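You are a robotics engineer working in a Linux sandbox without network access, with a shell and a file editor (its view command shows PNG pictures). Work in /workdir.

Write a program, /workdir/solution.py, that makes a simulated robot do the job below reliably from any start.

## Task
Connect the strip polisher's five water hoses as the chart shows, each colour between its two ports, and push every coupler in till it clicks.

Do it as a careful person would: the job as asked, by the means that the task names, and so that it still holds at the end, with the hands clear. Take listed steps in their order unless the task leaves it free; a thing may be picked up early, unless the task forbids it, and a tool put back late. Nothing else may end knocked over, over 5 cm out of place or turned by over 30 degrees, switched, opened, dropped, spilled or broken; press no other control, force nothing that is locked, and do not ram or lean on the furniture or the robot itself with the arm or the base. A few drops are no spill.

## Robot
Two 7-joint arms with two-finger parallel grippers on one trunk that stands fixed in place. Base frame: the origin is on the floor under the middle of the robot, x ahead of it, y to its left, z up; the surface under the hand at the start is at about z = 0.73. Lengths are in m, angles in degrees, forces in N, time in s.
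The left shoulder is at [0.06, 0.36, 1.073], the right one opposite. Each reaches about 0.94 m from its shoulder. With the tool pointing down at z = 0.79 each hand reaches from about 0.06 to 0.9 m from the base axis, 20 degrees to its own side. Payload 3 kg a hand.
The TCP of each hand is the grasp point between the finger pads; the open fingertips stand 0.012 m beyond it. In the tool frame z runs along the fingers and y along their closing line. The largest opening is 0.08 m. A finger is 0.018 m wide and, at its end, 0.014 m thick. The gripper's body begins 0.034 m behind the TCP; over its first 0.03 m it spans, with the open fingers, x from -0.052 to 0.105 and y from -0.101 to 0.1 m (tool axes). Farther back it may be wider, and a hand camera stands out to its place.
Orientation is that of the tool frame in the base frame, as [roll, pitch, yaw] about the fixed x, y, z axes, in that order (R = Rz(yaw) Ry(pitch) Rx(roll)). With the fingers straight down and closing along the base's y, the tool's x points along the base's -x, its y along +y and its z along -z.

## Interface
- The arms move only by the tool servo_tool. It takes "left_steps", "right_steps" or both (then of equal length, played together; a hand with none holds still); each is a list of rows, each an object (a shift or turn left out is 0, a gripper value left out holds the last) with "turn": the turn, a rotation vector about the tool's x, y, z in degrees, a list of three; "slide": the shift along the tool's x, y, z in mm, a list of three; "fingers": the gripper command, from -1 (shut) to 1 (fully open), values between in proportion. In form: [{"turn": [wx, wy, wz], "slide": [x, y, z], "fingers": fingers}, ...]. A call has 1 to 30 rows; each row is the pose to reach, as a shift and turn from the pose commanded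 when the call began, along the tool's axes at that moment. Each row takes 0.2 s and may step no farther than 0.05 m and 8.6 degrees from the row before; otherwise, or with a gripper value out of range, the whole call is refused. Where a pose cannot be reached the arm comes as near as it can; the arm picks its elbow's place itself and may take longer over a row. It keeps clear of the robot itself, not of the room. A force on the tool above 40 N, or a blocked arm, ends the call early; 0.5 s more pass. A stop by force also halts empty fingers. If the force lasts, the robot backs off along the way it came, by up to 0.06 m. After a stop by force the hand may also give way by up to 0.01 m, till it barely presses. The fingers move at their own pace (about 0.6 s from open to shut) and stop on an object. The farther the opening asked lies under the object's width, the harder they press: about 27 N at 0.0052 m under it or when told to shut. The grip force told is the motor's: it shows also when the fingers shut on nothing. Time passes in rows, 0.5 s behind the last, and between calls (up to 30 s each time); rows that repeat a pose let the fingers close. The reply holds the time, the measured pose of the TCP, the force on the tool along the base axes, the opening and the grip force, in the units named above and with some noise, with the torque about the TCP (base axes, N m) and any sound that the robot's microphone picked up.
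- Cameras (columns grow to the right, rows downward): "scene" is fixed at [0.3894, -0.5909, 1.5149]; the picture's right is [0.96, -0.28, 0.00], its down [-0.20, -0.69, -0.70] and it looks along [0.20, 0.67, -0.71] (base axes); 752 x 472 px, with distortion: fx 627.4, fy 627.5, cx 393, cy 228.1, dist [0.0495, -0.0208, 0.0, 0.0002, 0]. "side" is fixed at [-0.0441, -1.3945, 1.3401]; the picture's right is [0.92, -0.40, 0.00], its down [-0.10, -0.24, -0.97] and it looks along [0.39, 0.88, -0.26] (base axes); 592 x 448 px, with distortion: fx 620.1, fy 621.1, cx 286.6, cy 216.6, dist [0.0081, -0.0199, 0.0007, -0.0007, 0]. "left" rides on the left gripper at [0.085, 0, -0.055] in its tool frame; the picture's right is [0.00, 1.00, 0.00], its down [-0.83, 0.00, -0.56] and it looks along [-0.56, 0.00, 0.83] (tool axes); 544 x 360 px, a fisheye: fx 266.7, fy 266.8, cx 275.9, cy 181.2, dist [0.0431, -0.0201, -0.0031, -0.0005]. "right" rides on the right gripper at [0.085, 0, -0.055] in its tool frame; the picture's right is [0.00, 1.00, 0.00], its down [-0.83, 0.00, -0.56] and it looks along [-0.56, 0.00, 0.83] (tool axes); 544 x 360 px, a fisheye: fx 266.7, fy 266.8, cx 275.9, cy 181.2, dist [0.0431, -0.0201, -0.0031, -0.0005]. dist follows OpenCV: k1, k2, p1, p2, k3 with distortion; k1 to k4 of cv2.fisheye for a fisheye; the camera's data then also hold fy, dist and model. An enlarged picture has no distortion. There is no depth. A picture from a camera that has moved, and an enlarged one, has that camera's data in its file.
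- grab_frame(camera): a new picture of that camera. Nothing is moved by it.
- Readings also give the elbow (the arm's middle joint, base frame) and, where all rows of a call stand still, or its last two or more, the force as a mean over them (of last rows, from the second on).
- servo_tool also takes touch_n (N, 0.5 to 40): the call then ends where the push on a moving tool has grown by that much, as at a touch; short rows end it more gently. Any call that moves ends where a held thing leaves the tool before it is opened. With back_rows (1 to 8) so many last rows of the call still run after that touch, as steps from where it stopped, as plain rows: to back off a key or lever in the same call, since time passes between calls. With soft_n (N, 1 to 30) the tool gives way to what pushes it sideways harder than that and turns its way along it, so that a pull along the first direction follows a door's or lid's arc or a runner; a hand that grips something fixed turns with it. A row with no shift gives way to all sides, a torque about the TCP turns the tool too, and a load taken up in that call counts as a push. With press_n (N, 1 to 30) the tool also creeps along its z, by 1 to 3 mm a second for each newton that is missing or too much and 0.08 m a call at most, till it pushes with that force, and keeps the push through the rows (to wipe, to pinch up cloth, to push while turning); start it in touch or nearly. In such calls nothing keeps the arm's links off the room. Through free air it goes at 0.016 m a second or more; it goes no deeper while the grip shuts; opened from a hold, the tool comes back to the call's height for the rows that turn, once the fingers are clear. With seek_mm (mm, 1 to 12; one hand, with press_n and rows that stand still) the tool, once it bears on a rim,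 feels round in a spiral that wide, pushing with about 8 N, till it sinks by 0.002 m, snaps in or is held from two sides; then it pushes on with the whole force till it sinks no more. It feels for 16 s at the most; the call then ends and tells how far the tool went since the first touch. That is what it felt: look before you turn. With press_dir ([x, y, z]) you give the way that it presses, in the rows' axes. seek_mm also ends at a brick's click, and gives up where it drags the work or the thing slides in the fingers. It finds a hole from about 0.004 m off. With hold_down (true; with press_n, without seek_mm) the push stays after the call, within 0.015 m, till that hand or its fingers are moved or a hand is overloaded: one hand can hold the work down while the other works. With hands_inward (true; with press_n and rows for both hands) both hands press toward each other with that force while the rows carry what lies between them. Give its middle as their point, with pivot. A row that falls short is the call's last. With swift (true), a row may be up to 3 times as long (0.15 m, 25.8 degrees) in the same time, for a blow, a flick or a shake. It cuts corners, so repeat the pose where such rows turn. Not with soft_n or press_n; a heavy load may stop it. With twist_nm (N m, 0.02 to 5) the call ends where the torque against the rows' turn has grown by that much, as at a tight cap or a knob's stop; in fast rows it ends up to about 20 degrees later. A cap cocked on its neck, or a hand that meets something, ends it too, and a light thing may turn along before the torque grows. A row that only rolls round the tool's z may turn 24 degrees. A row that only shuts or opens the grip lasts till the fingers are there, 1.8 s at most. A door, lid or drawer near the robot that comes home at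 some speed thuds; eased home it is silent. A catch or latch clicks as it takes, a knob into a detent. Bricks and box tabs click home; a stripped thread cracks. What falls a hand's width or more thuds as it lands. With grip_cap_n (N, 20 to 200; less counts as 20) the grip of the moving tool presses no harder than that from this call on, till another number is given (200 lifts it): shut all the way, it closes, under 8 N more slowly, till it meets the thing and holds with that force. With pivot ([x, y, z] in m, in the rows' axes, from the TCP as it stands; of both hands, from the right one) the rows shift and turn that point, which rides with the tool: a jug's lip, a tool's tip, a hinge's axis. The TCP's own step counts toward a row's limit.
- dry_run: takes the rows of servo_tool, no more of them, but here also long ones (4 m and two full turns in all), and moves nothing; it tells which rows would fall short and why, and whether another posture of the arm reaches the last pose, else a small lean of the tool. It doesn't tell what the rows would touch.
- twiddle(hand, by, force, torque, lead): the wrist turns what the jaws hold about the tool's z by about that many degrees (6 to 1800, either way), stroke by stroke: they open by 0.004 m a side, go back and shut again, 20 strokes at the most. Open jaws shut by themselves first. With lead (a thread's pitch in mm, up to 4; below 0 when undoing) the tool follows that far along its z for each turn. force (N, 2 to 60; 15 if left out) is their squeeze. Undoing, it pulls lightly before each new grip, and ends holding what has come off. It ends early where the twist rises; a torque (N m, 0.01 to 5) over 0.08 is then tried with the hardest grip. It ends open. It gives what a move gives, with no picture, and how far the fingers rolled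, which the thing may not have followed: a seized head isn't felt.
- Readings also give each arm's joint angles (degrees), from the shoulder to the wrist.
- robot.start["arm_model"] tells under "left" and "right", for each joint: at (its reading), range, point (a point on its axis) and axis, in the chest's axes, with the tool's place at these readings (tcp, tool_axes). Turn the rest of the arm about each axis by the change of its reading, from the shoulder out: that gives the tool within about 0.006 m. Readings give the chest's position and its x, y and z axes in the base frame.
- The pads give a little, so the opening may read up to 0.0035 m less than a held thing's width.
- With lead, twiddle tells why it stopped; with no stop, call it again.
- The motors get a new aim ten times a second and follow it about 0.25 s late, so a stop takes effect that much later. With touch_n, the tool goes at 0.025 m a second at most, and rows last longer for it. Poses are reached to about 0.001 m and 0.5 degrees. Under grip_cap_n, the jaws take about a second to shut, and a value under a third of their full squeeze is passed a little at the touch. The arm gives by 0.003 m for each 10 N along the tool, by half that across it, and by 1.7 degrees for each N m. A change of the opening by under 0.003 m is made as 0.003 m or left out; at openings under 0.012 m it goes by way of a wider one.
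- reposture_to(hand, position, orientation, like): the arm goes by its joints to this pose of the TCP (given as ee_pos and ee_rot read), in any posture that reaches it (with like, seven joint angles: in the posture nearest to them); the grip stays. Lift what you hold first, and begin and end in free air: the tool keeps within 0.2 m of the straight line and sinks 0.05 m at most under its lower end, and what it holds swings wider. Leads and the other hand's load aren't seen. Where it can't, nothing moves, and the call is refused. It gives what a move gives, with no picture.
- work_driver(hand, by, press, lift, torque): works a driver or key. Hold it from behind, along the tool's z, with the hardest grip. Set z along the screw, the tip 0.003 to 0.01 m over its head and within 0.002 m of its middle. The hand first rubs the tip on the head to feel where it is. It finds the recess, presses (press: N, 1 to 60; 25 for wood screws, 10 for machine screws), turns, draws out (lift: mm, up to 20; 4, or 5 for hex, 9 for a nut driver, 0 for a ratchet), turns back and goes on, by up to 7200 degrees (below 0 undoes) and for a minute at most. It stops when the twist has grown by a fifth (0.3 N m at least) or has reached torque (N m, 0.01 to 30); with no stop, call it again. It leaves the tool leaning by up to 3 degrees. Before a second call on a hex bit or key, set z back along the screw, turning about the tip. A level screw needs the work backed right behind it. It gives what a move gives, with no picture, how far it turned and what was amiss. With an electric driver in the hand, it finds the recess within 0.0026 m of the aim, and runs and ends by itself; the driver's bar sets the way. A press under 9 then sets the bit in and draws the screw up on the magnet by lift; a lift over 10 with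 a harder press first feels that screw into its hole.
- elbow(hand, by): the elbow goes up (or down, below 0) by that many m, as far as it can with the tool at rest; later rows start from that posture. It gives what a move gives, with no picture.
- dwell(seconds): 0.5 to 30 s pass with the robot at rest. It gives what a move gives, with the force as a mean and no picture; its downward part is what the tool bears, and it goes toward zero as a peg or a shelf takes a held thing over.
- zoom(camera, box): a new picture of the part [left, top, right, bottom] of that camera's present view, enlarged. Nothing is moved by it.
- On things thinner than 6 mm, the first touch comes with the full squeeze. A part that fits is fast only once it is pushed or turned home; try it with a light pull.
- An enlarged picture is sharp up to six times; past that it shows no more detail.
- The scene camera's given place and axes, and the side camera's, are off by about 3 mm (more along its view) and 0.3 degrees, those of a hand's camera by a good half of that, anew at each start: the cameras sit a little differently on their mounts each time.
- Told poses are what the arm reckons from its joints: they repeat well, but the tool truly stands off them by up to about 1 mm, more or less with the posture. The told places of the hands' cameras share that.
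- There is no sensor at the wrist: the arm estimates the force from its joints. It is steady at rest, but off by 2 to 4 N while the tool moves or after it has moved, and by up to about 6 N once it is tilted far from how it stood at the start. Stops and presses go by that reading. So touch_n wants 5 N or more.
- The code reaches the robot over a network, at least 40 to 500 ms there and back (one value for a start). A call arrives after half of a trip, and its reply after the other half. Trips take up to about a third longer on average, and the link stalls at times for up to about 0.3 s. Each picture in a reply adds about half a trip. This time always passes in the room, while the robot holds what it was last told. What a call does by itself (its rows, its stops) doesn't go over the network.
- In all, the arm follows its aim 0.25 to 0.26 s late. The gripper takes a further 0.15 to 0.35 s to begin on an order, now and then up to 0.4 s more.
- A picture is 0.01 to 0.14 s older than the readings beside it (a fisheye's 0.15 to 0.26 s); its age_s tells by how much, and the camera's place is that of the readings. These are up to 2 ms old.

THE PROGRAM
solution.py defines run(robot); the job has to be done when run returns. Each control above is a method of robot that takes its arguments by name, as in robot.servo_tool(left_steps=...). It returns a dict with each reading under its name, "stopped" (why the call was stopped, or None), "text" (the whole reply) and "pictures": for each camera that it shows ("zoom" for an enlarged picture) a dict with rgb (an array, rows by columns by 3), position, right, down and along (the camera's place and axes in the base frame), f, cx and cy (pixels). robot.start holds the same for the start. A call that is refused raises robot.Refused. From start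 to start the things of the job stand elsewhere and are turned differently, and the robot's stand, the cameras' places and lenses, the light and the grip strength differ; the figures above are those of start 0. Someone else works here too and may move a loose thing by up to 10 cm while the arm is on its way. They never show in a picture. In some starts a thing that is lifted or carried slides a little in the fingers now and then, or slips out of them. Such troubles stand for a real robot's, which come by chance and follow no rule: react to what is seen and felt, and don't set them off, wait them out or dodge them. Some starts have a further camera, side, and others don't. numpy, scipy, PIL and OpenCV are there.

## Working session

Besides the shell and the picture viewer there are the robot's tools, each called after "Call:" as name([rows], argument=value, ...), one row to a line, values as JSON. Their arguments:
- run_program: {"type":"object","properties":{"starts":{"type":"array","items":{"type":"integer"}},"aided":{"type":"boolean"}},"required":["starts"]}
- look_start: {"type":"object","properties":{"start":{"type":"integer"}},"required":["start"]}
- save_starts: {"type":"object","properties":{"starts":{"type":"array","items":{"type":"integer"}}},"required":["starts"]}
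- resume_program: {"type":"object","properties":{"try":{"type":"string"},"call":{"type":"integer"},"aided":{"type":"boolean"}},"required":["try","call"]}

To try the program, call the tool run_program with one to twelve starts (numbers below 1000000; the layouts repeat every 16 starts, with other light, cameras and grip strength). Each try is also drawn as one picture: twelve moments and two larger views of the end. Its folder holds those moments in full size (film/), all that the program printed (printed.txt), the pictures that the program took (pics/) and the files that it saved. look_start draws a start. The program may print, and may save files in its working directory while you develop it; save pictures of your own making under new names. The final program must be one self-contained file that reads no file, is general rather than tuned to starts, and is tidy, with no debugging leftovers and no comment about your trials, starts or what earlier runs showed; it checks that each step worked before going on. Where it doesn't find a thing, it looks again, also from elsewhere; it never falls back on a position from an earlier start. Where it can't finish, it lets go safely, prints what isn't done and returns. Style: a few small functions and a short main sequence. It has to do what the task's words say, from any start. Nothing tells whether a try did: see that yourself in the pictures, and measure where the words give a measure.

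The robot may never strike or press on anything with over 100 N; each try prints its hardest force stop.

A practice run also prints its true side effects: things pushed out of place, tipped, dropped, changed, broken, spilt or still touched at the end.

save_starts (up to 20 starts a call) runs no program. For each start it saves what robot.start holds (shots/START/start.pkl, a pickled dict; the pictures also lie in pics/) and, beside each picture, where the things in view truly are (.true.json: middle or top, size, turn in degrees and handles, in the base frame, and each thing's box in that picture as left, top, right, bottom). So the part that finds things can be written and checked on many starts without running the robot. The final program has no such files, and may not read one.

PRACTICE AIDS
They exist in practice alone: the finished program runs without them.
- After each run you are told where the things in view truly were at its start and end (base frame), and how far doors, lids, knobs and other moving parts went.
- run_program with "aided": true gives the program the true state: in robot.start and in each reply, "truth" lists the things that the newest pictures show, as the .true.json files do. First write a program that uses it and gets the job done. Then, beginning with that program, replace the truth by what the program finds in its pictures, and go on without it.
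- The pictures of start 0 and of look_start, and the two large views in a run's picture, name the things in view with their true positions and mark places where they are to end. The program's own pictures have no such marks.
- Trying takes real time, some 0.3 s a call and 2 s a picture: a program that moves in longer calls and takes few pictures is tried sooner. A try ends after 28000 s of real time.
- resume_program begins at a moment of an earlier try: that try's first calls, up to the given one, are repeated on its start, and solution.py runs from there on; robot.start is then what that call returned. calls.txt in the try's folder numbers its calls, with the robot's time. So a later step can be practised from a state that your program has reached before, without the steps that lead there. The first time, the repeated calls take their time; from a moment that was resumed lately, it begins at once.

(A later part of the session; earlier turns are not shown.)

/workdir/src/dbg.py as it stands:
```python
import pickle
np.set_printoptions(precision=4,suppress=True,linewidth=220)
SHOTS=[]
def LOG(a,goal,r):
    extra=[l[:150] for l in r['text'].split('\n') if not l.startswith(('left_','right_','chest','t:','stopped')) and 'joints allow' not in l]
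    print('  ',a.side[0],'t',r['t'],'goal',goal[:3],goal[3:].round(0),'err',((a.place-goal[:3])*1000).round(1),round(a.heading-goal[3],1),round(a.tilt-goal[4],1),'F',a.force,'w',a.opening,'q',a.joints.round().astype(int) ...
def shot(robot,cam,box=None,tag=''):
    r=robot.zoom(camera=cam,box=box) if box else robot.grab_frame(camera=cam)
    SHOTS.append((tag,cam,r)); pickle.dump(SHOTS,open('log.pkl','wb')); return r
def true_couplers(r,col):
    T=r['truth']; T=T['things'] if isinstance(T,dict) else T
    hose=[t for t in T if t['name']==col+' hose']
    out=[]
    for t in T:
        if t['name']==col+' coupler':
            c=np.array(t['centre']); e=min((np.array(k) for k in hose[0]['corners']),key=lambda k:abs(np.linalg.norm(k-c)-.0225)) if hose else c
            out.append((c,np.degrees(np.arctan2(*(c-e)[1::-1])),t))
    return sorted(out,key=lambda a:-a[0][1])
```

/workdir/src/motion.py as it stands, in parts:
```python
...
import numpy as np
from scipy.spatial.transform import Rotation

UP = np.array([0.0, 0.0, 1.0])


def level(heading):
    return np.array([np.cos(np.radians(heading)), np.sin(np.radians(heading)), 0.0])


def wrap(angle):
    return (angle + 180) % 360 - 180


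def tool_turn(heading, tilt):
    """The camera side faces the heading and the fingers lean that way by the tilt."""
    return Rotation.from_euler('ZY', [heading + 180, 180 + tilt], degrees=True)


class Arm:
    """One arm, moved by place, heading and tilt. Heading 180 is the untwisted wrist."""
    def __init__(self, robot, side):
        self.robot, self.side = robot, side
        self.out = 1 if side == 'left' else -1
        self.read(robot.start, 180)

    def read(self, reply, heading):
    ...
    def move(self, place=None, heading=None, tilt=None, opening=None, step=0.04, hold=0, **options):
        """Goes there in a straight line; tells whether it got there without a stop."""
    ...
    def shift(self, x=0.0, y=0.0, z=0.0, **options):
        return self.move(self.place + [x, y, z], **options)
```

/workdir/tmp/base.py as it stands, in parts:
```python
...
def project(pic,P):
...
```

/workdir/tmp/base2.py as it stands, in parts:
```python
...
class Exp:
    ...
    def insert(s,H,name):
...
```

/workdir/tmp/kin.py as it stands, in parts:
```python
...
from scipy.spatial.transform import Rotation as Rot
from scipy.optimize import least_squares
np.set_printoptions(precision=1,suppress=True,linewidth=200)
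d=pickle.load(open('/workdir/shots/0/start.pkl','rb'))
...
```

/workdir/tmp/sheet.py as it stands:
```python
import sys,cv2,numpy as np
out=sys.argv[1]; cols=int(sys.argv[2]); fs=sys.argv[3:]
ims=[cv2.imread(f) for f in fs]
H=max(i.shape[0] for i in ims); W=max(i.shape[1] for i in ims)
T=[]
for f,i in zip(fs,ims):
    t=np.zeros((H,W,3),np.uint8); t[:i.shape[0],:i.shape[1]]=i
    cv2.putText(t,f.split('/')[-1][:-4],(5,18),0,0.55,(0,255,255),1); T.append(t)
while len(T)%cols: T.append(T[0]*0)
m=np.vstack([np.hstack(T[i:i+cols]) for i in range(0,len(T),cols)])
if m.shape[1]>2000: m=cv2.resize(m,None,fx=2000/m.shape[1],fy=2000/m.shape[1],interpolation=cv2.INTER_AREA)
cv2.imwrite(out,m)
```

View /workdir/tmp/b.png

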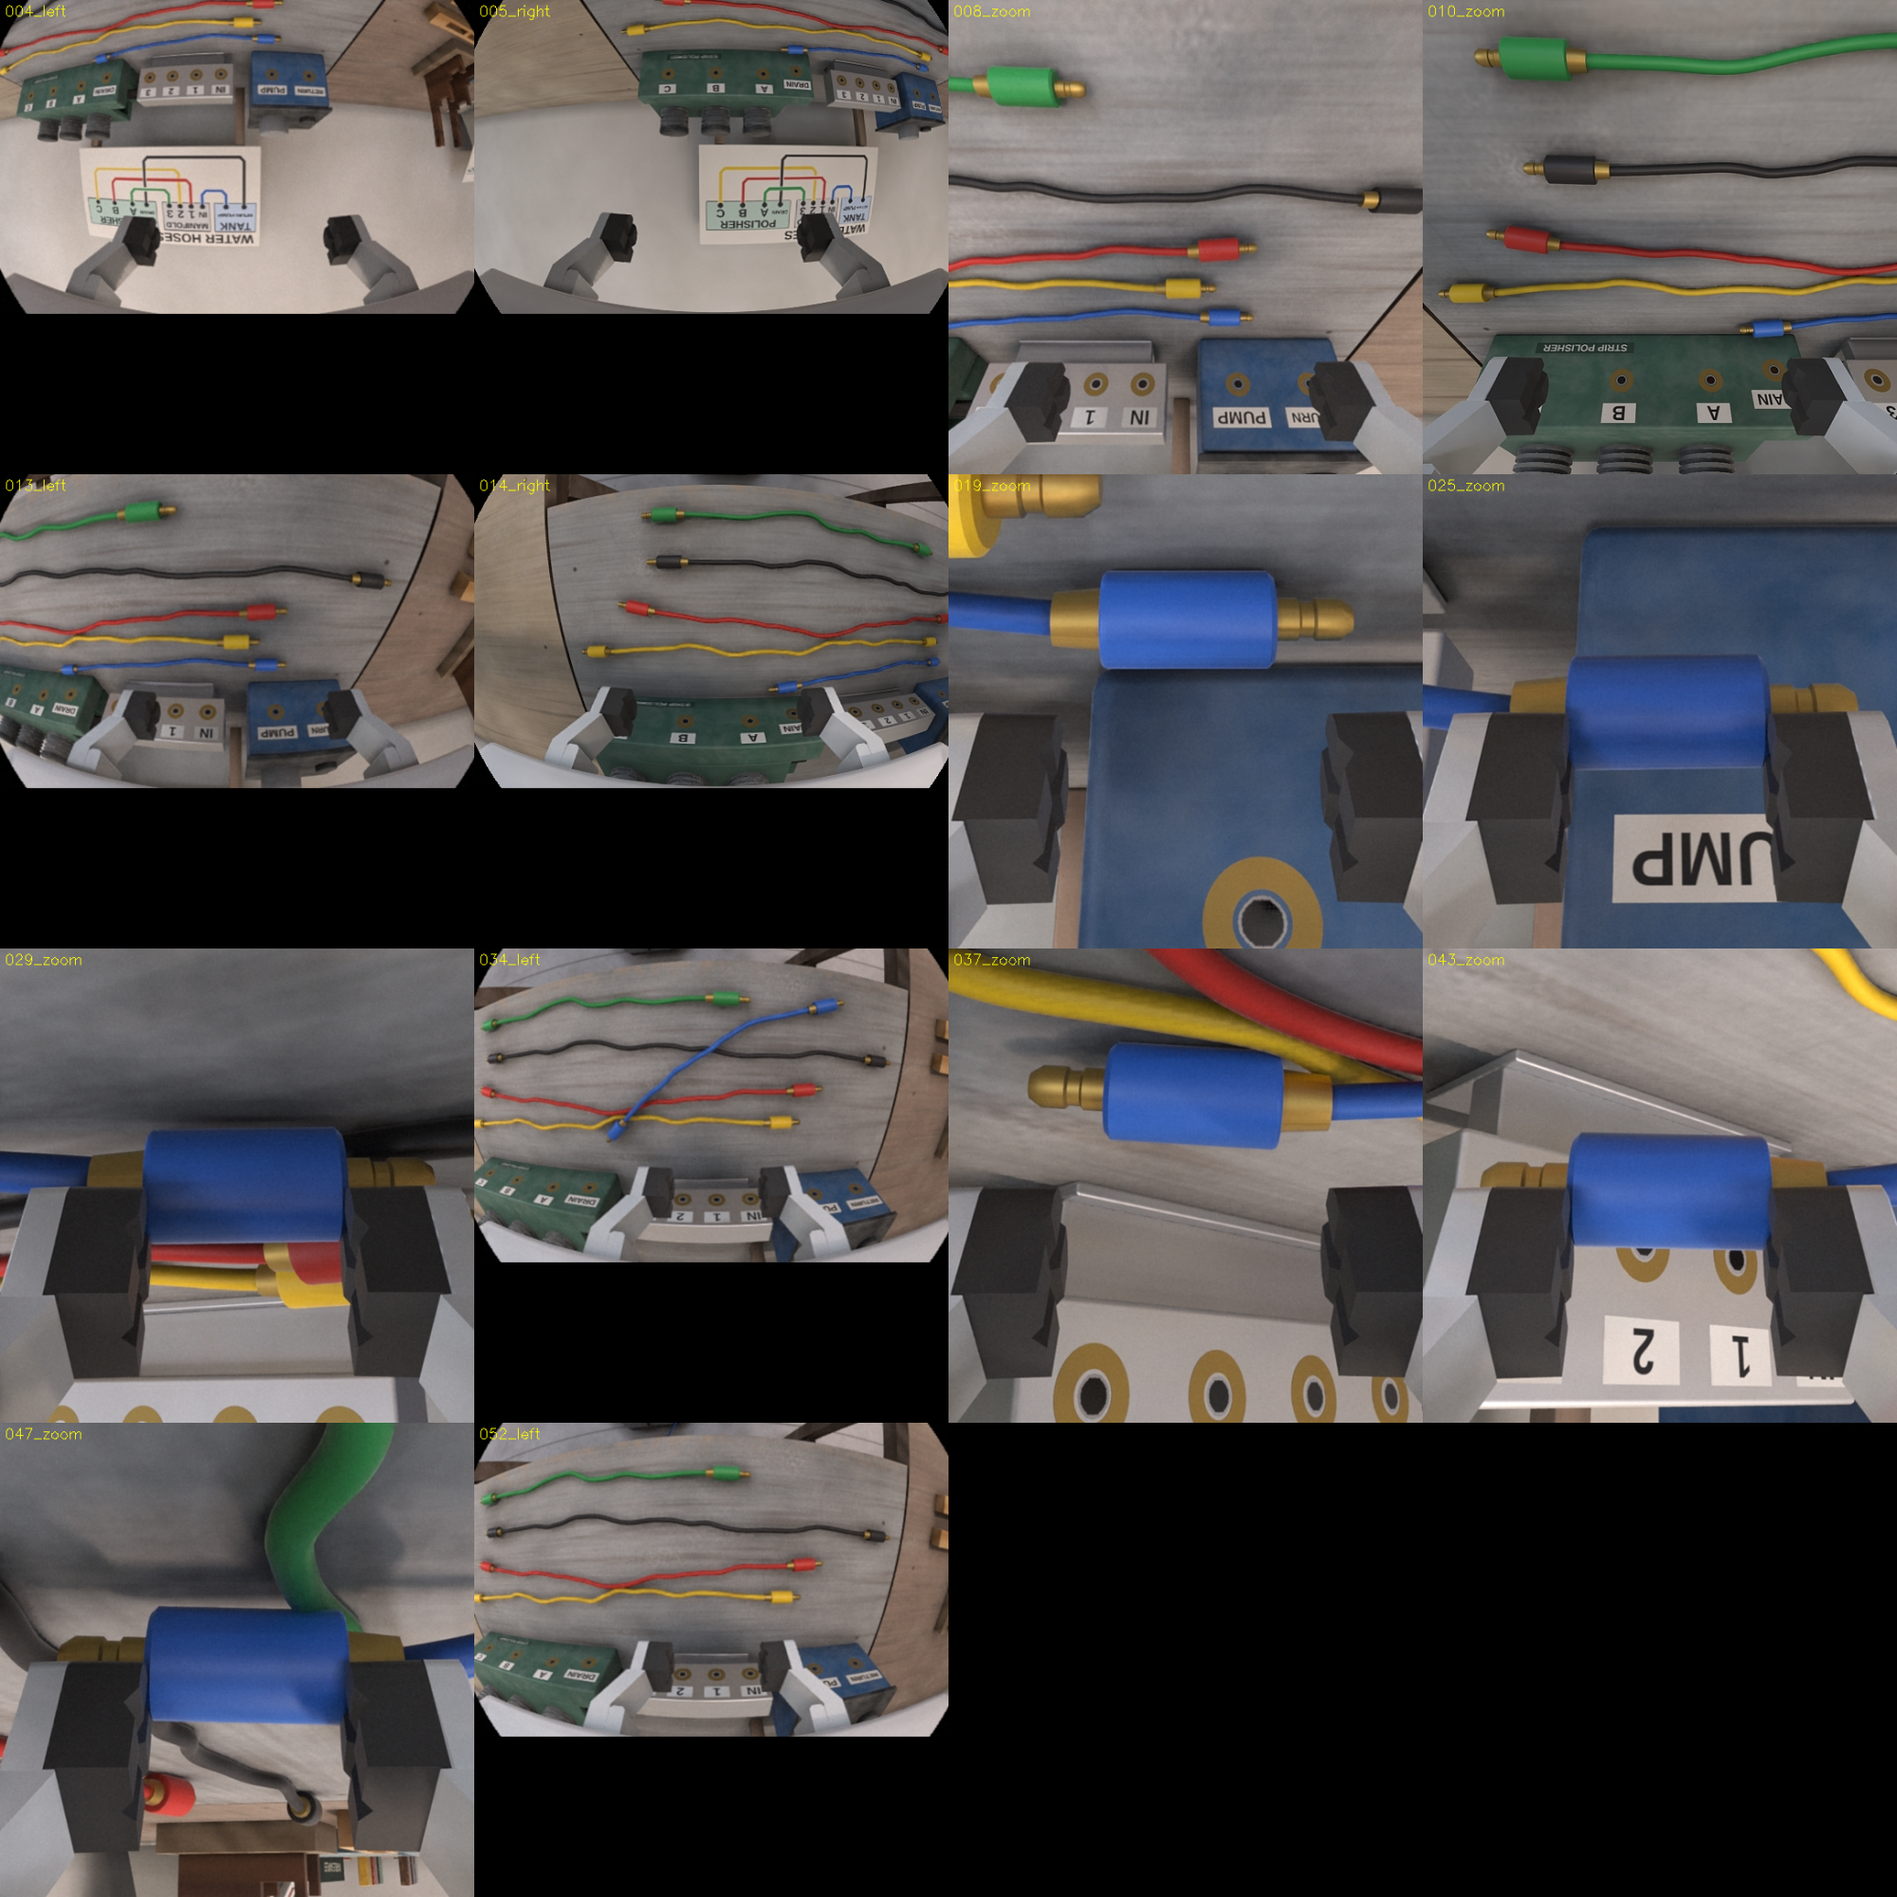

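```bash
cd /workdir; cat > tmp/t4.py <<'E'
import sys; sys.path.insert(0,'tmp')
from base import *
import json,glob
np.set_printoptions(precision=2,suppress=True,linewidth=200)
res={}
for s in range(16):
    d=pickle.load(open(f'shots/{s}/start.pkl','rb'))
    for cam in ('left','right'):
        pic=d['pictures'][cam]; T=json.load(open(f'shots/{s}/pics/000_{cam}.true.json'))['things']
        cs=[t for t in T if 'coupler' in t['name']]
        m=np.mean([t['centre'] for t in cs],0)
        P=m+np.random.uniform(-1,1,(2000,3))*[.08,.2,0]
        uv=project(pic,P).round().astype(int); ok=(uv[:,0]>0)&(uv[:,0]<544)&(uv[:,1]>0)&(uv[:,1]<360)
        px=pic['rgb'][uv[ok,1],uv[ok,0]].astype(float); g=np.median(px,0)
        print(s,cam,g,np.percentile(px.sum(1)/g.sum(),[10,25,75,95]))
        for t in cs:
            u,v=project(pic,np.array(t['centre']))
            if 30<u<514 and 5<v<250:
                c=cv2.getRectSubPix(pic['rgb'],(3,3),(u,v)).reshape(-1,3).mean(0)/g
                res.setdefault(t['name'],[]).append(c)
for k,v in res.items():
    v=np.array(v); ch=v/v.sum(1,keepdims=True)
    print(k,len(v),np.percentile(v,[5,50,95],axis=0).tolist().__repr__()[:0],np.median(v,0),'chroma',np.percentile(ch,5,axis=0),np.median(ch,0),np.percentile(ch,95,axis=0),'val',np.percentile(v.max(1),[5,50,95]))
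E
python tmp/t4.py; python tmp/sheet.py tmp/b.png 4 runs/007_start{0,7,9}/pics/{004_left,008_zoom,014_right,019_zoom}.png
```

```text
0 left [118. 113. 115.] [0.68 0.82 1.09 1.17]
0 right [97. 90. 91.] [0.67 0.82 1.14 1.24]
1 left [123. 114. 108.] [0.66 0.86 1.08 1.17]
1 right [126. 118. 111.] [0.68 0.86 1.08 1.16]
2 left [107. 102. 102.] [0.74 0.87 1.08 1.18]
2 right [108.  99.  95.] [0.73 0.88 1.07 1.16]
3 left [114. 104. 101.] [0.75 0.9  1.07 1.13]
3 right [88. 87. 88.] [0.73 0.87 1.08 1.16]
4 left [134. 116. 105.] [0.72 0.87 1.07 1.12]
4 right [132. 127. 125.] [0.69 0.86 1.08 1.13]
5 left [120. 114. 111.] [0.76 0.9  1.05 1.11]
5 right [117. 113. 111.] [0.72 0.91 1.05 1.11]
6 left [132. 115. 102.] [0.7  0.87 1.06 1.11]
6 right [164. 141. 126.] [0.75 0.89 1.06 1.12]
7 left [103. 100. 101.] [0.72 0.89 1.06 1.12]
7 right [116. 113. 114.] [0.71 0.87 1.06 1.13]
8 left [149. 140. 137.] [0.72 0.88 1.05 1.08]
8 right [158. 151. 145.] [0.65 0.86 1.03 1.08]
9 left [127. 119. 115.] [0.76 0.89 1.07 1.13]
9 right [134. 129. 129.] [0.78 0.9  1.08 1.14]
10 left [108. 104. 100.] [0.75 0.9  1.05 1.12]
10 right [105. 102.  99.] [0.76 0.91 1.07 1.14]
11 left [121. 112. 107.] [0.71 0.87 1.06 1.13]
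11 right [112. 106. 103.] [0.71 0.86 1.07 1.15]
12 left [112. 106. 106.] [0.7  0.89 1.06 1.15]
12 right [128. 118. 116.] [0.71 0.91 1.06 1.16]
13 left [122. 113. 109.] [0.74 0.87 1.08 1.15]
13 right [93.5 88.  86. ] [0.74 0.89 1.08 1.17]
14 left [120.5 109.  102. ] [0.77 0.91 1.06 1.14]
14 right [100.  92.  87.] [0.75 0.9  1.07 1.15]
15 left [95. 89. 86.] [0.7  0.86 1.08 1.22]
15 right [109. 104. 103.] [0.68 0.84 1.1  1.23]
blue coupler 63  [0.47 0.78 1.41] chroma [0.17 0.29 0.51] [0.18 0.29 0.53] [0.19 0.3  0.54] val [1.23 1.41 1.6 ]
yellow coupler 60  [1.64 1.4  0.48] chroma [0.45 0.39 0.12] [0.47 0.4  0.13] [0.48 0.41 0.16] val [1.37 1.64 1.79]
red coupler 56  [1.44 0.51 0.48] chroma [0.55 0.2  0.17] [0.59 0.21 0.2 ] [0.63 0.24 0.22] val [1.14 1.44 1.62]
black coupler 47  [0.48 0.48 0.48] chroma [0.32 0.33 0.32] [0.33 0.33 0.33] [0.35 0.34 0.35] val [0.35 0.49 0.61]
green coupler 52  [0.52 1.11 0.66] chroma [0.21 0.47 0.28] [0.22 0.49 0.29] [0.24 0.5  0.3 ] val [0.88 1.11 1.24][ WARN:0@0.021] global loadsave.cpp:275 findDecoder imread_('runs/007_start0/pics/008_zoom.png'): can't open/read file: check file path/integrity
Traceback (most recent call last):
  File "/workdir/tmp/sheet.py", line 4, in <module>
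    H=max(i.shape[0] for i in ims); W=max(i.shape[1] for i in ims)
  File "/workdir/tmp/sheet.py", line 4, in <genexpr>
    H=max(i.shape[0] for i in ims); W=max(i.shape[1] for i in ims)
          ^^^^^^^
AttributeError: 'NoneType' object has no attribute 'shape'
```

View /workdir/tmp/b.png

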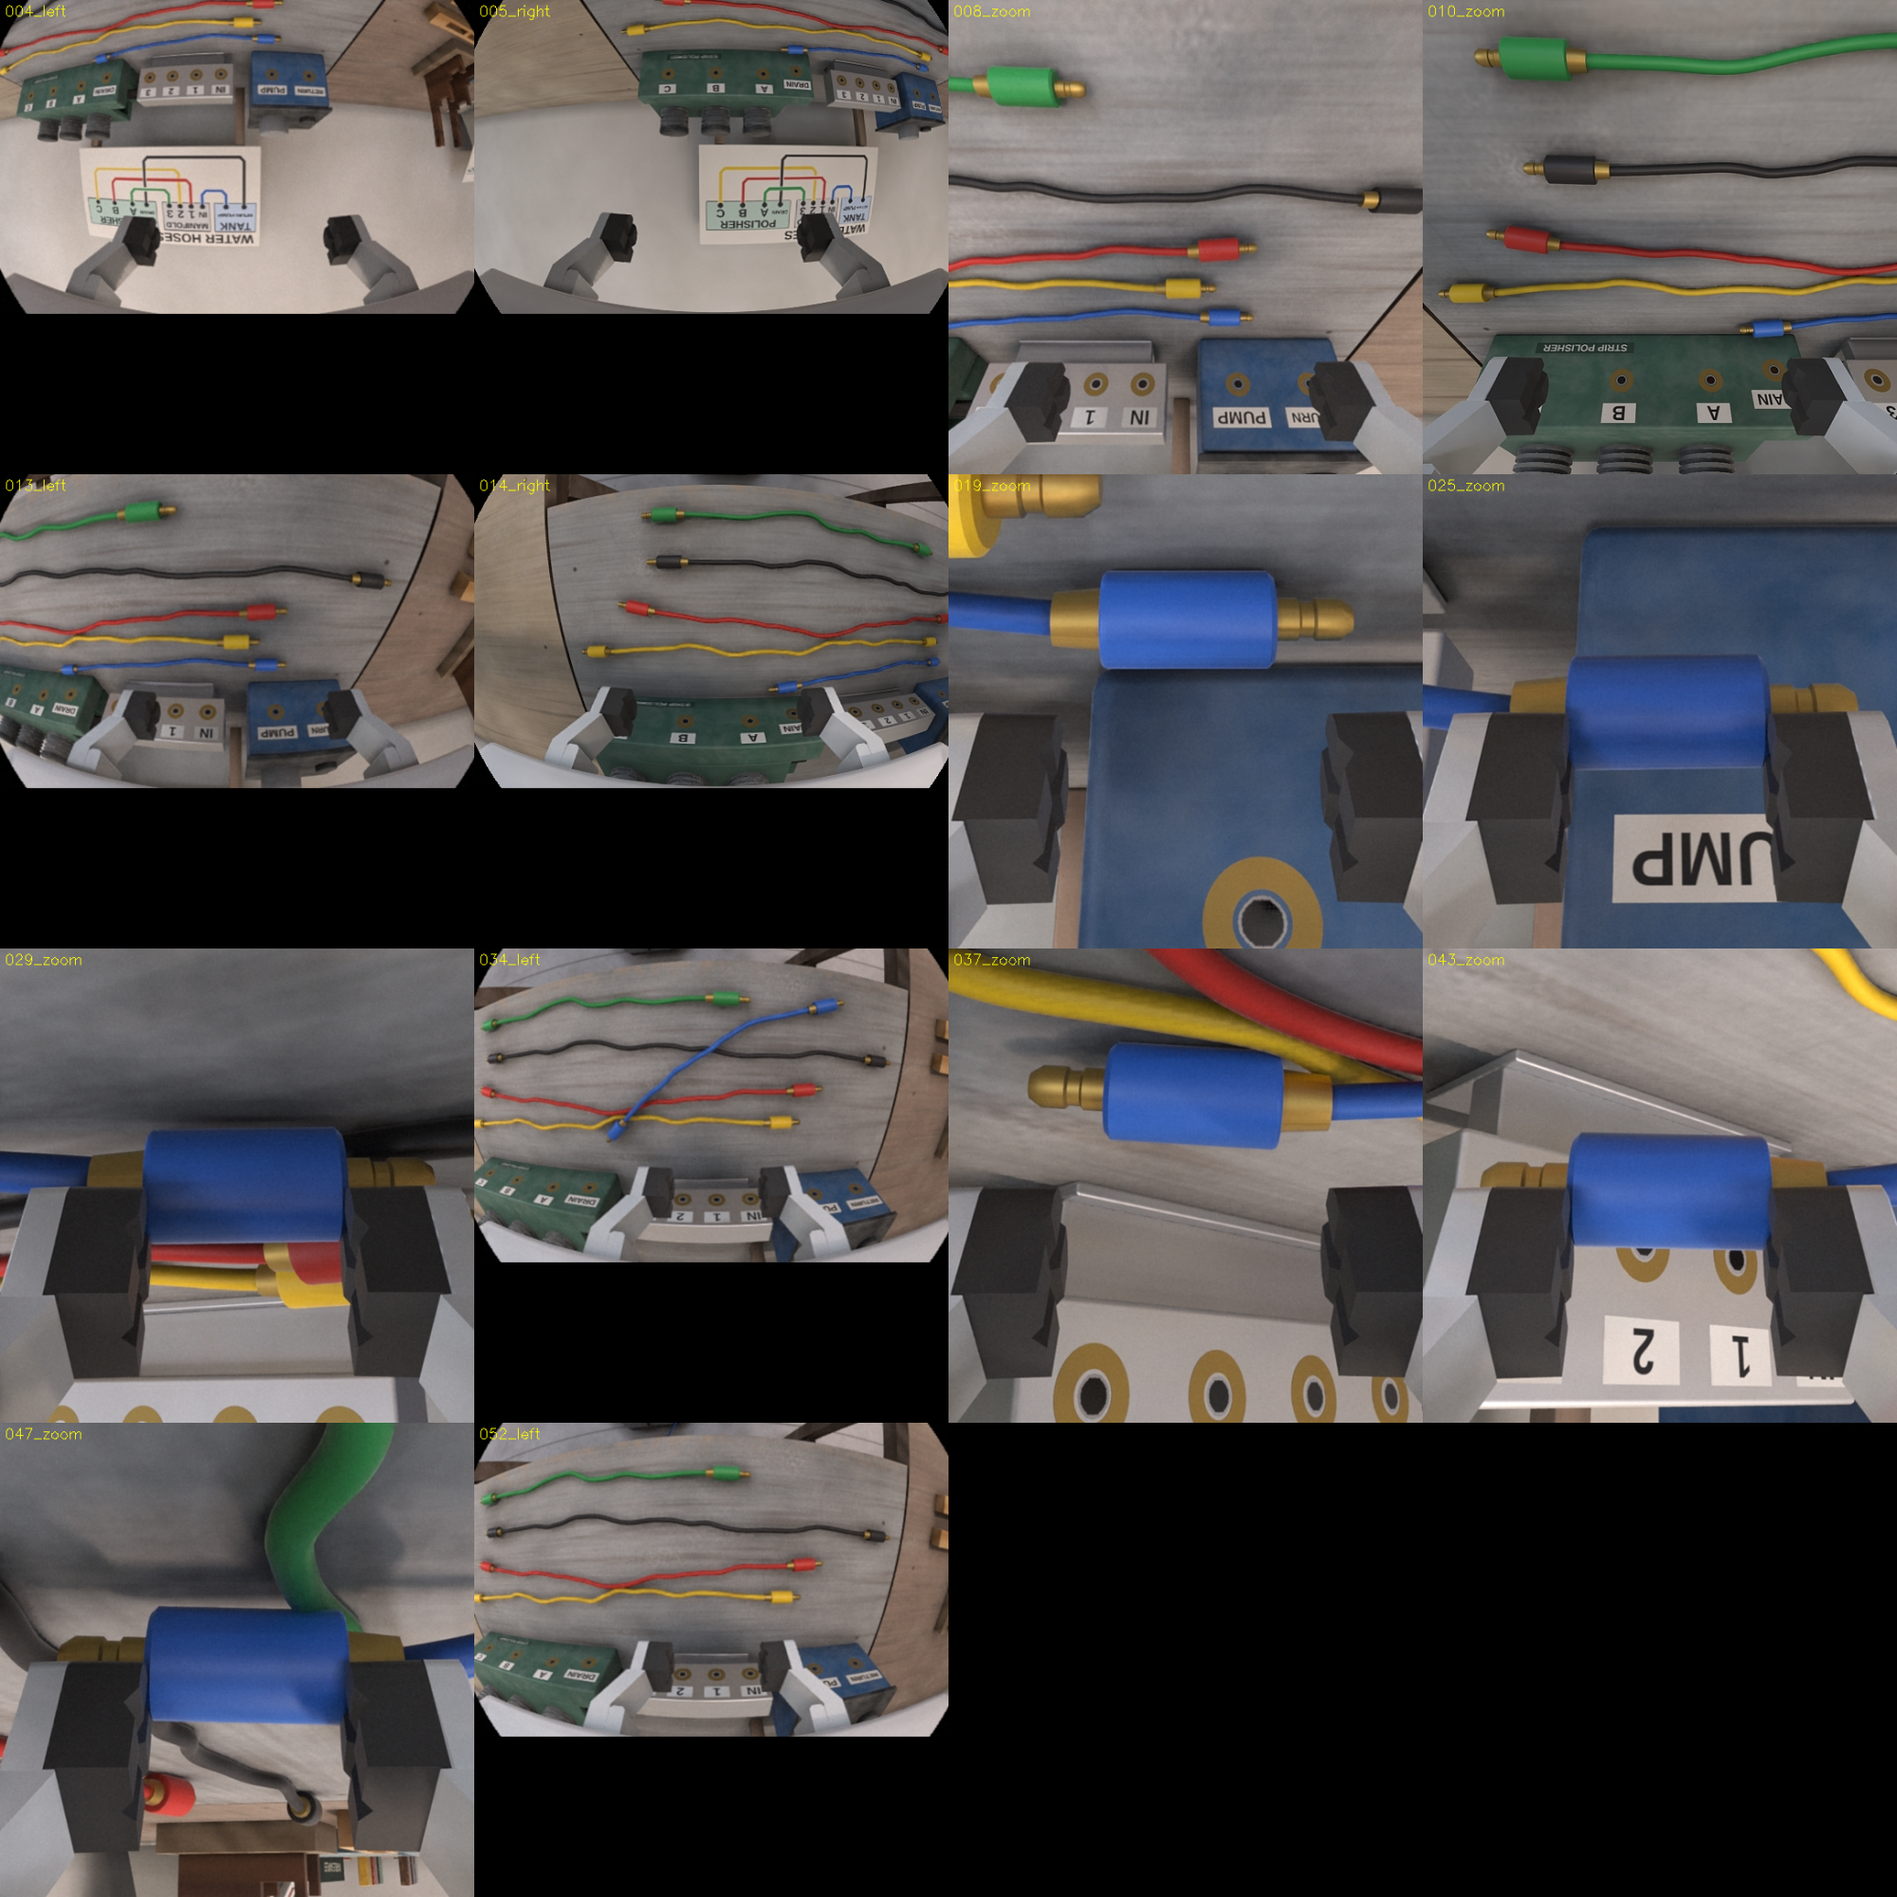

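```bash
cd /workdir; cat > tmp/t5.py <<'E'
import sys; sys.path.insert(0,'tmp')
from base import *
np.set_printoptions(precision=2,suppress=True,linewidth=200)
ims=[];V=[]
for s in range(16):
    d=pickle.load(open(f'shots/{s}/start.pkl','rb'))
    for cam in ('left','right'):
        pic=d['pictures'][cam]; R=Rot.from_euler('xyz',d[cam+'_ee_rot'],degrees=True); p=np.array(d[cam+'_ee_pos'])
        Z,Y=np.meshgrid(np.arange(.03,-.03,-.0002),np.arange(-.07,.07,.0002),indexing='ij')
        P=p+R.apply(np.stack([Z*0+.009,Y,Z],-1).reshape(-1,3)).reshape(*Z.shape,3)
        uv=project(pic,P).astype(np.float32)
        im=cv2.remap(pic['rgb'][:,:,::-1],uv[...,0],uv[...,1],cv2.INTER_CUBIC)
        g=cv2.GaussianBlur(im.astype(np.float32).mean(2),(0,0),2)
        V.append(g); ims.append(im)
        if cam=='left': print(s,(R.inv().apply(pic['position']-p)*1000),R.inv().apply(pic['along']),pic['f'],pic['cx'],pic['cy'])
out=[]
for g in V:
    o=[]
    for x0 in (40,520):
        t=V[0][110:220,x0:x0+140]; r=cv2.matchTemplate(g[80:250,x0-30:x0+170],t,cv2.TM_CCOEFF_NORMED); _,m,_,l=cv2.minMaxLoc(r)
        o+=[(l[0]-30)*.2,(l[1]-30)*.2]
    out.append(o)
out=np.array(out); print(out-np.median(out,0)); print(out.std(0))
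cv2.imwrite('tmp/b.png',np.vstack([np.hstack(ims[i*2:i*2+2]) for i in range(2)]))
E
python tmp/t5.py
```

```text
0 [ 84.2   -0.34 -53.9 ] [-0.56  0.    0.83] 266.7 275.9 181.2
1 [ 86.3   -0.04 -53.9 ] [-0.56 -0.    0.83] 266.7 275.9 181.2
2 [ 85.9  -0.7 -54.3] [-0.56  0.    0.83] 266.7 275.9 181.2
3 [ 83.7    0.45 -53.9 ] [-0.56  0.    0.83] 266.7 275.9 181.2
4 [ 84.6    0.85 -54.2 ] [-0.56 -0.    0.83] 266.7 275.9 181.2
5 [ 85.8   -0.35 -54.2 ] [-0.56 -0.    0.83] 266.7 275.9 181.2
6 [ 86.41   0.41 -53.95] [-0.56 -0.    0.83] 266.7 275.9 181.2
7 [ 84.41   0.96 -54.15] [-0.56 -0.    0.83] 266.7 275.9 181.2
8 [ 86.   -0.5 -54.4] [-0.56 -0.    0.83] 266.7 275.9 181.2
9 [ 84.    -0.05 -53.6 ] [-0.56  0.    0.83] 266.7 275.9 181.2
10 [ 84.   -0.5 -53.9] [-0.56 -0.    0.83] 266.7 275.9 181.2
11 [ 85.49  -1.05 -54.05] [-0.56 -0.    0.83] 266.7 275.9 181.2
12 [ 86.   -0.7 -53.9] [-0.56  0.    0.83] 266.7 275.9 181.2
13 [ 86.01  -0.8  -53.65] [-0.56  0.    0.83] 266.7 275.9 181.2
14 [ 85.2  -0.9 -54. ] [-0.56 -0.    0.83] 266.7 275.9 181.2
15 [ 86.1   0.8 -53.9] [-0.56 -0.    0.83] 266.7 275.9 181.2
[[-2.5  1.1 -2.2  0.8]
 [ 0.9  2.3  2.2  1.4]
 [ 1.5 -2.9  1.2 -3.6]
 [ 1.3  1.5 -1.4  1. ]
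 [-1.1 -1.3  2.6 -1.8]
 [-0.7 -0.3  0.6 -0.8]
 [ 1.5  2.1 -0.8  1.8]
 [-0.7  4.3  0.   3.8]
 [ 3.5 -1.9 -0.6 -1.8]
 [-1.3  0.3 -3.4 -0.2]
 [-2.5 -0.3  0.6  0.4]
 [ 0.1  0.9 -2.   0.8]
 [-2.3  1.7  2.2  1.6]
 [ 0.3  2.3 -0.4  1.6]
 [ 0.9  0.7  0.6  0.6]
 [-2.5 -0.1  0.8 -0.4]
 [-3.3 -0.7 -0.6  0.2]
 [ 0.9  1.3 -0.2  0.2]
 [ 2.1  0.9 -1.2  0.8]
 [-1.9 -0.1 -2.4 -0.2]
 [ 0.3  0.7 -3.8 -0.2]
 [ 1.7 -0.5  1.6 -1.2]
 [-1.5 -1.9 -0.8 -2. ]
 [ 0.7  0.1 -1.8  0.2]
 [-0.1 -1.3  0.6 -1.6]
 [ 1.7  2.7  0.2  1.4]
 [-0.3 -1.9  0.8 -2.4]
 [ 1.9 -1.3  0.  -1.4]
 [-1.7 -2.7 -1.  -2.6]
 [ 1.5 -1.1  1.4 -2.4]
 [-0.3 -2.1  0.2 -2.6]
 [-1.5  1.5  0.6  0.2]]
[1.65 1.69 1.53 1.62]
```

View /workdir/tmp/b.png

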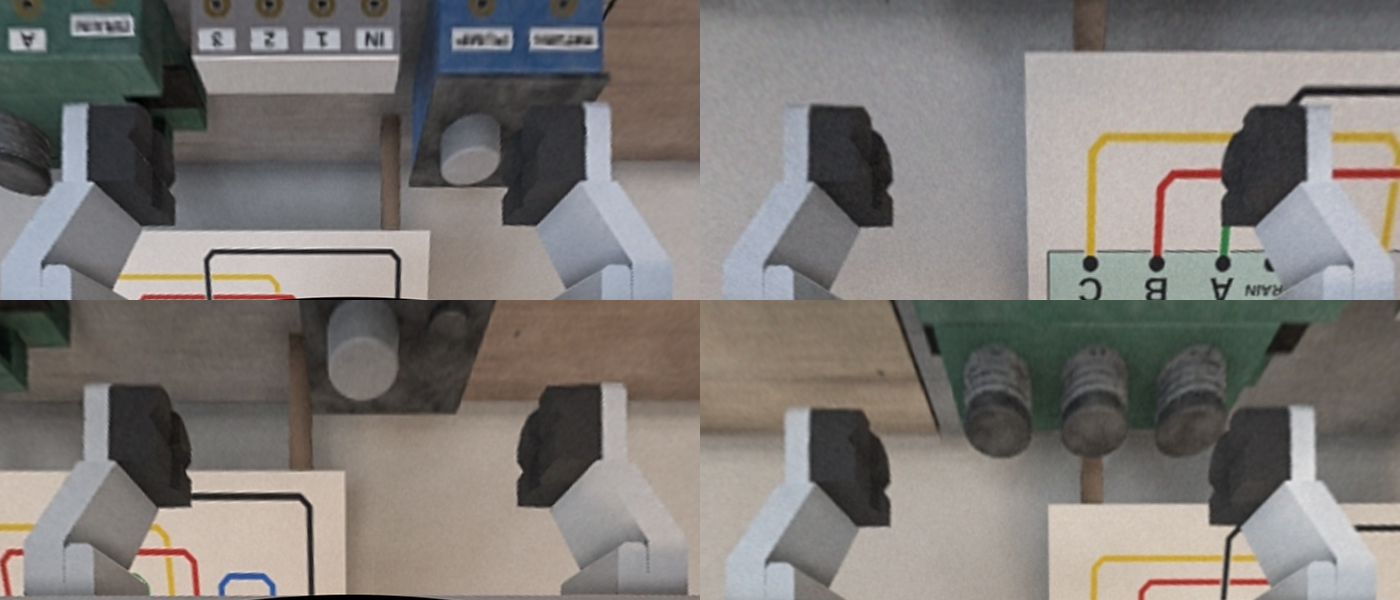

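```bash
cd /workdir; cat > src/vision.py <<'E'


def ramp(value, low, high):
    return np.clip((value - low) / (high - low), 0, 1)


class View:
    """A picture from a hand's camera, with the mount error of that camera taken out."""

    def __init__(self, arm, box=None):
        if box is None:
            self.data = arm.robot.grab_frame(camera=arm.side)['pictures'][arm.side]
        else:
            self.data = arm.robot.zoom(camera=arm.side, box=box)['pictures']['zoom']
        self.side = arm.side
        self.correct(arm.mount)
        if arm.grey is None:
            arm.grey = self.bench_grey()
        self.grey = arm.grey
        KEEP(self, arm)

    def correct(self, mount):
        axes = np.array([self.data[name] for name in ('right', 'down', 'along')])
        self.eye = np.array(self.data['position']) + mount[:3] @ axes
        self.axes = Rotation.from_rotvec(mount[3:]).as_matrix() @ axes

    def pixels(self, points):
        data, local = self.data, (points - self.eye) @ self.axes.T
        if data.get('model') == 'fisheye':
            radius = np.hypot(local[..., 0], local[..., 1]) + 1e-9
            angle = np.arctan2(radius, local[..., 2])
            scale = angle * np.polyval([*data['dist'][::-1], 1], angle ** 2) / radius
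        else:
            scale = 1 / np.maximum(local[..., 2], 1e-3)
        return local[..., :2] * scale[..., None] * [data['f'], data.get('fy', data['f'])] + [data['cx'], data['cy']]

    def colours(self, points):
        pixels = self.pixels(points).astype(np.float32)
        return cv2.remap(self.data['rgb'].astype(np.float32), pixels, None, cv2.INTER_LINEAR)

    def bench_grey(self):
        x, y = np.meshgrid(np.linspace(0.5, 0.65, 40), np.linspace(-0.1, 0.4, 80))
        seen = self.colours(np.dstack([x, y, x * 0 + BENCH])).reshape(-1, 3)
        return np.median(seen[seen.sum(1) > 0], axis=0)


class Sheet:
    """A view laid flat on a plane square to one base axis, as a layer from 0 to 1 for each colour."""

    def __init__(self, view, low, high, grain):
        self.eye, self.low, self.grain = view.eye, np.array(low, float), grain
        self.normal = int(np.argmin(np.subtract(high, low)))
        self.spans = [axis for axis in range(3) if axis != self.normal]
        ticks = [np.arange(a, b + grain / 2, grain) for a, b in zip(low, high)]
        self.points = np.stack(np.meshgrid(*ticks, indexing='ij'), -1).squeeze(self.normal)
        rgb = view.colours(self.points) / view.grey
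        self.rgb = rgb
        light = rgb.mean(2)
        self.seen = light > 0.05
        tint = rgb @ np.exp(2j * np.pi * np.arange(3) / 3) / (3 * light + 0.03)
        hue, strength = np.angle(tint, deg=True), np.abs(tint)
        self.layers = {name: ramp(strength, 0.07, 0.19) * ramp(np.abs(wrap(hue - HUES[name])), 26, 16) for name in HUES}
        ground = cv2.medianBlur(np.clip(light * 100, 5, 255).astype(np.uint8), 2 * int(0.025 / grain) + 1) / 100
        self.layers['black'] = ramp(light / ground, 0.8, 0.6) * ramp(strength, 0.12, 0.07) * self.seen
        self.layers = {name: layer.astype(np.float32) for name, layer in self.layers.items()}

    def place(self, row, column):
        place = self.low.copy()
        place[self.spans] += np.array([row, column]) * self.grain
        return place

    def sample(self, layer, points):
        """The layer's values where the camera sees these points, given as rows of points."""
        rays = points - self.eye
        hits = self.eye + rays * ((self.low - self.eye)[self.normal] / rays[..., [self.normal]])
        cells = ((hits - self.low) / self.grain)[..., self.spans[::-1]]
        return cv2.remap(layer, cells.astype(np.float32), None, cv2.INTER_LINEAR)


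def find_rings(view, face):
    """Where the brass rings of the ports appear on the plane x = face."""
    sheet = Sheet(view, [face, -0.5, BENCH - 0.04], [face, 0.8, BENCH + 0.15], 0.0005)
    brass = cv2.GaussianBlur(sheet.layers['yellow'], (0, 0), 1.5) > 0.4
    rings = []
    for outline in cv2.findContours(brass.astype(np.uint8), cv2.RETR_EXTERNAL, cv2.CHAIN_APPROX_NONE)[0]:
        radius, moments = cv2.minEnclosingCircle(outline)[1], cv2.moments(outline)
        if 0.006 < radius * sheet.grain < 0.02 and moments['m00'] > 0.8 * np.pi * radius ** 2:
            row, column = moments['m01'] / moments['m00'], moments['m10'] / moments['m00']
            if not brass[round(row), round(column)]:
                rings.append(sheet.place(row, column))
    return rings


def at_port_height(view, ring):
    return view.eye + (ring - view.eye) * (BENCH + 0.05 - view.eye[2]) / (ring[2] - view.eye[2])
E
python - <<'E'
import re
s=open('/workdir/src/motion.py').read()
s=s.replace("UP = np.array([0.0, 0.0, 1.0])\n","UP = np.array([0.0, 0.0, 1.0])\nBENCH = 0.73\nHUES = {'red': 0, 'yellow': 45, 'green': 133, 'blue': 222}\nCOLOURS = [*HUES, 'black']\n")
s=s.replace("        self.read(robot.start, 180)\n","        self.mount, self.grey = np.zeros(6), None\n        self.read(robot.start, 180)\n")
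s=s.replace("from scipy.spatial","from scipy.optimize import least_squares\nfrom scipy.spatial")
s+='''
    def straighten(self, place, tilt):
        """Goes through free air to an untwisted posture with the elbow up."""
        orientation = tool_turn(180, tilt).as_euler('xyz', degrees=True).tolist()
        reply = self.robot.reposture_to(hand=self.side, position=list(place), orientation=orientation,
                                        like=[0, 15, 0, 120, 0, 70, 0])
        self.read(reply, 180)
        LOG(self, np.r_[place, 180, tilt], reply)
'''
open('/workdir/src/motion.py','w').write(s)
s=open('/workdir/src/dbg.py').read()
s+='''
VIEWS=[]; TAG=['']
def KEEP(view,arm):
    VIEWS.append(dict(tag=TAG[0],data=view.data,side=view.side,mount=arm.mount.copy(),grey=view.grey,place=arm.place,turn=arm.turn.as_quat(),t=arm.reply['t']))
    with open('views.pkl','ab') as f: pickle.dump(VIEWS[-1],f)
'''
open('/workdir/src/dbg.py','w').write(s)
E
cat > src/exp2.py <<'E'
def run(robot):
    L,R=Arm(robot,'left'),Arm(robot,'right')
    R.move([.45,-.35,1.05],180,0)
    L.move([.52,.15,1.02],180,-15)
    TAG[0]='first'; v=View(L); P=np.array([at_port_height(v,r) for r in find_rings(v,.73)]); print(P)
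    face=np.median(P[:,0]); mid=(P[:,1].min()+P[:,1].max())/2
    TAG[0]='chart'; L.move([face-.16,mid,1.15],180,-32); View(L); View(L,[150,90,400,340])
    for A,B in ((L,R),(R,L)):
        o=A.out; TAG[0]='ports'
        A.move([face-.15,mid+o*.08,.92],180+o*25,-20); View(A,[120,20,430,300])
        A.move([face-.15,mid+o*.26,.92],180-o*25,-20); View(A,[120,20,430,300])
        A.move([face-.09,mid+o*.18,.95],180,10); View(A,[120,20,430,300])
        TAG[0]='survey'
        A.move([face-.12,mid+o*.19,.97],180,12); View(A)
        c,h,_=true_couplers(robot.start,'red' if o>0 else 'black')[0 if o>0 else -1]; print('TRUE',c,h)
        if o<0: h+=360
        TAG[0]='hover'
        A.move([c[0]-.07,c[1],.88],h,35,opening=.05); View(A,[185,95,365,275])
        A.move([c[0],c[1],.84]-0.038*level(h),h,35); View(A,[185,95,365,275])
        A.shift(z=.08)
        A.move([face-.2,mid+o*.3,1.0],180,0,opening=.08)
        A.straighten([.45,.1+o*.4,1.05],0)
E
cat src/motion.py src/vision.py src/dbg.py src/exp2.py > solution.py
cat > tmp/off.py <<'E'
import pickle,glob,json,sys
src=''.join(open(f'/workdir/src/{n}.py').read() for n in ('motion','vision','couplers') if glob.glob(f'/workdir/src/{n}.py'))
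exec(src)
np.set_printoptions(precision=4,suppress=True,linewidth=200)
def load(run):
    out=[]
    with open(run+'/views.pkl','rb') as f:
        while True:
            try: d=pickle.load(f)
            except EOFError: return out
            v=View.__new__(View); v.__dict__.update(d); v.correct(d['mount']); out.append(v)
def mk(data):
    v=View.__new__(View); v.data=data; v.correct(np.zeros(6)); v.grey=v.bench_grey(); return v
E
python - <<'E'
exec(open('/workdir/tmp/off.py').read())
for s in (0,7,9,13):
    for tag,cam,r in pickle.load(open(f'/workdir/runs/007_start{s}/log.pkl','rb'))[:4]:
        v=mk(list(r['pictures'].values())[0]); P=np.array([at_port_height(v,q) for q in find_rings(v,.73)])
        print(s,tag,len(P),np.sort(P[:,1]) if len(P) else '',np.median(P[:,0]) if len(P) else '')
E
```

```text
0 chart 4 [0.1603 0.2485 0.2924 0.4502] 0.6765852661898086
0 chart 3 [-0.1647 -0.0792  0.0061] 0.6776941620317711
0 ports 4 [0.154  0.2454 0.291  0.3843] 0.686438778451888
0 ports 3 [-0.0799  0.0071  0.0629] 0.6828411635474492
7 chart 0  
7 chart 3 [-0.1676 -0.0825  0.0018] 0.77229527528878
7 ports 4 [0.25   0.2947 0.3862 0.4552] 0.782245784631927
7 ports 4 [-0.169  -0.0816  0.0059  0.062 ] 0.7842662760069263
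9 chart 1 [0.2956] 0.7305024142672698
9 chart 3 [-0.1675 -0.0822  0.0033] 0.731013935744026
9 ports 3 [0.2522 0.2965 0.3874] 0.7315345160754452
9 ports 3 [-0.0837  0.0018  0.163 ] 0.7314933860304784
13 chart 2 [0.2051 0.2936] 0.7289754444388822
13 chart 4 [-0.163  -0.0784  0.0065  0.0623] 0.7300506338305708
13 ports 3 [0.2505 0.295  0.386 ] 0.7299553232511896
13 ports 3 [-0.0777  0.0066  0.1652] 0.7273725813251827
```

```bash
cd /workdir; python - <<'E'
exec(open('/workdir/tmp/off.py').read())
ims=[]
for s in (0,7,9):
    for tag,cam,r in pickle.load(open(f'/workdir/runs/007_start{s}/log.pkl','rb'))[0:3:2]:
        v=mk(list(r['pictures'].values())[0]); sh=Sheet(v,[.73,-.25,.74],[.73,.55,.82],.0006)
        im=np.clip(sh.rgb*128,0,255).astype(np.uint8).transpose(1,0,2)[::-1,::-1,::-1]
        l=(sh.layers['yellow']*255).astype(np.uint8).T[::-1,::-1]
        ims+= [im,np.dstack([l]*3)]
cv2.imwrite('tmp/b.png',np.vstack(ims))
E
```

```text
(no output)
```

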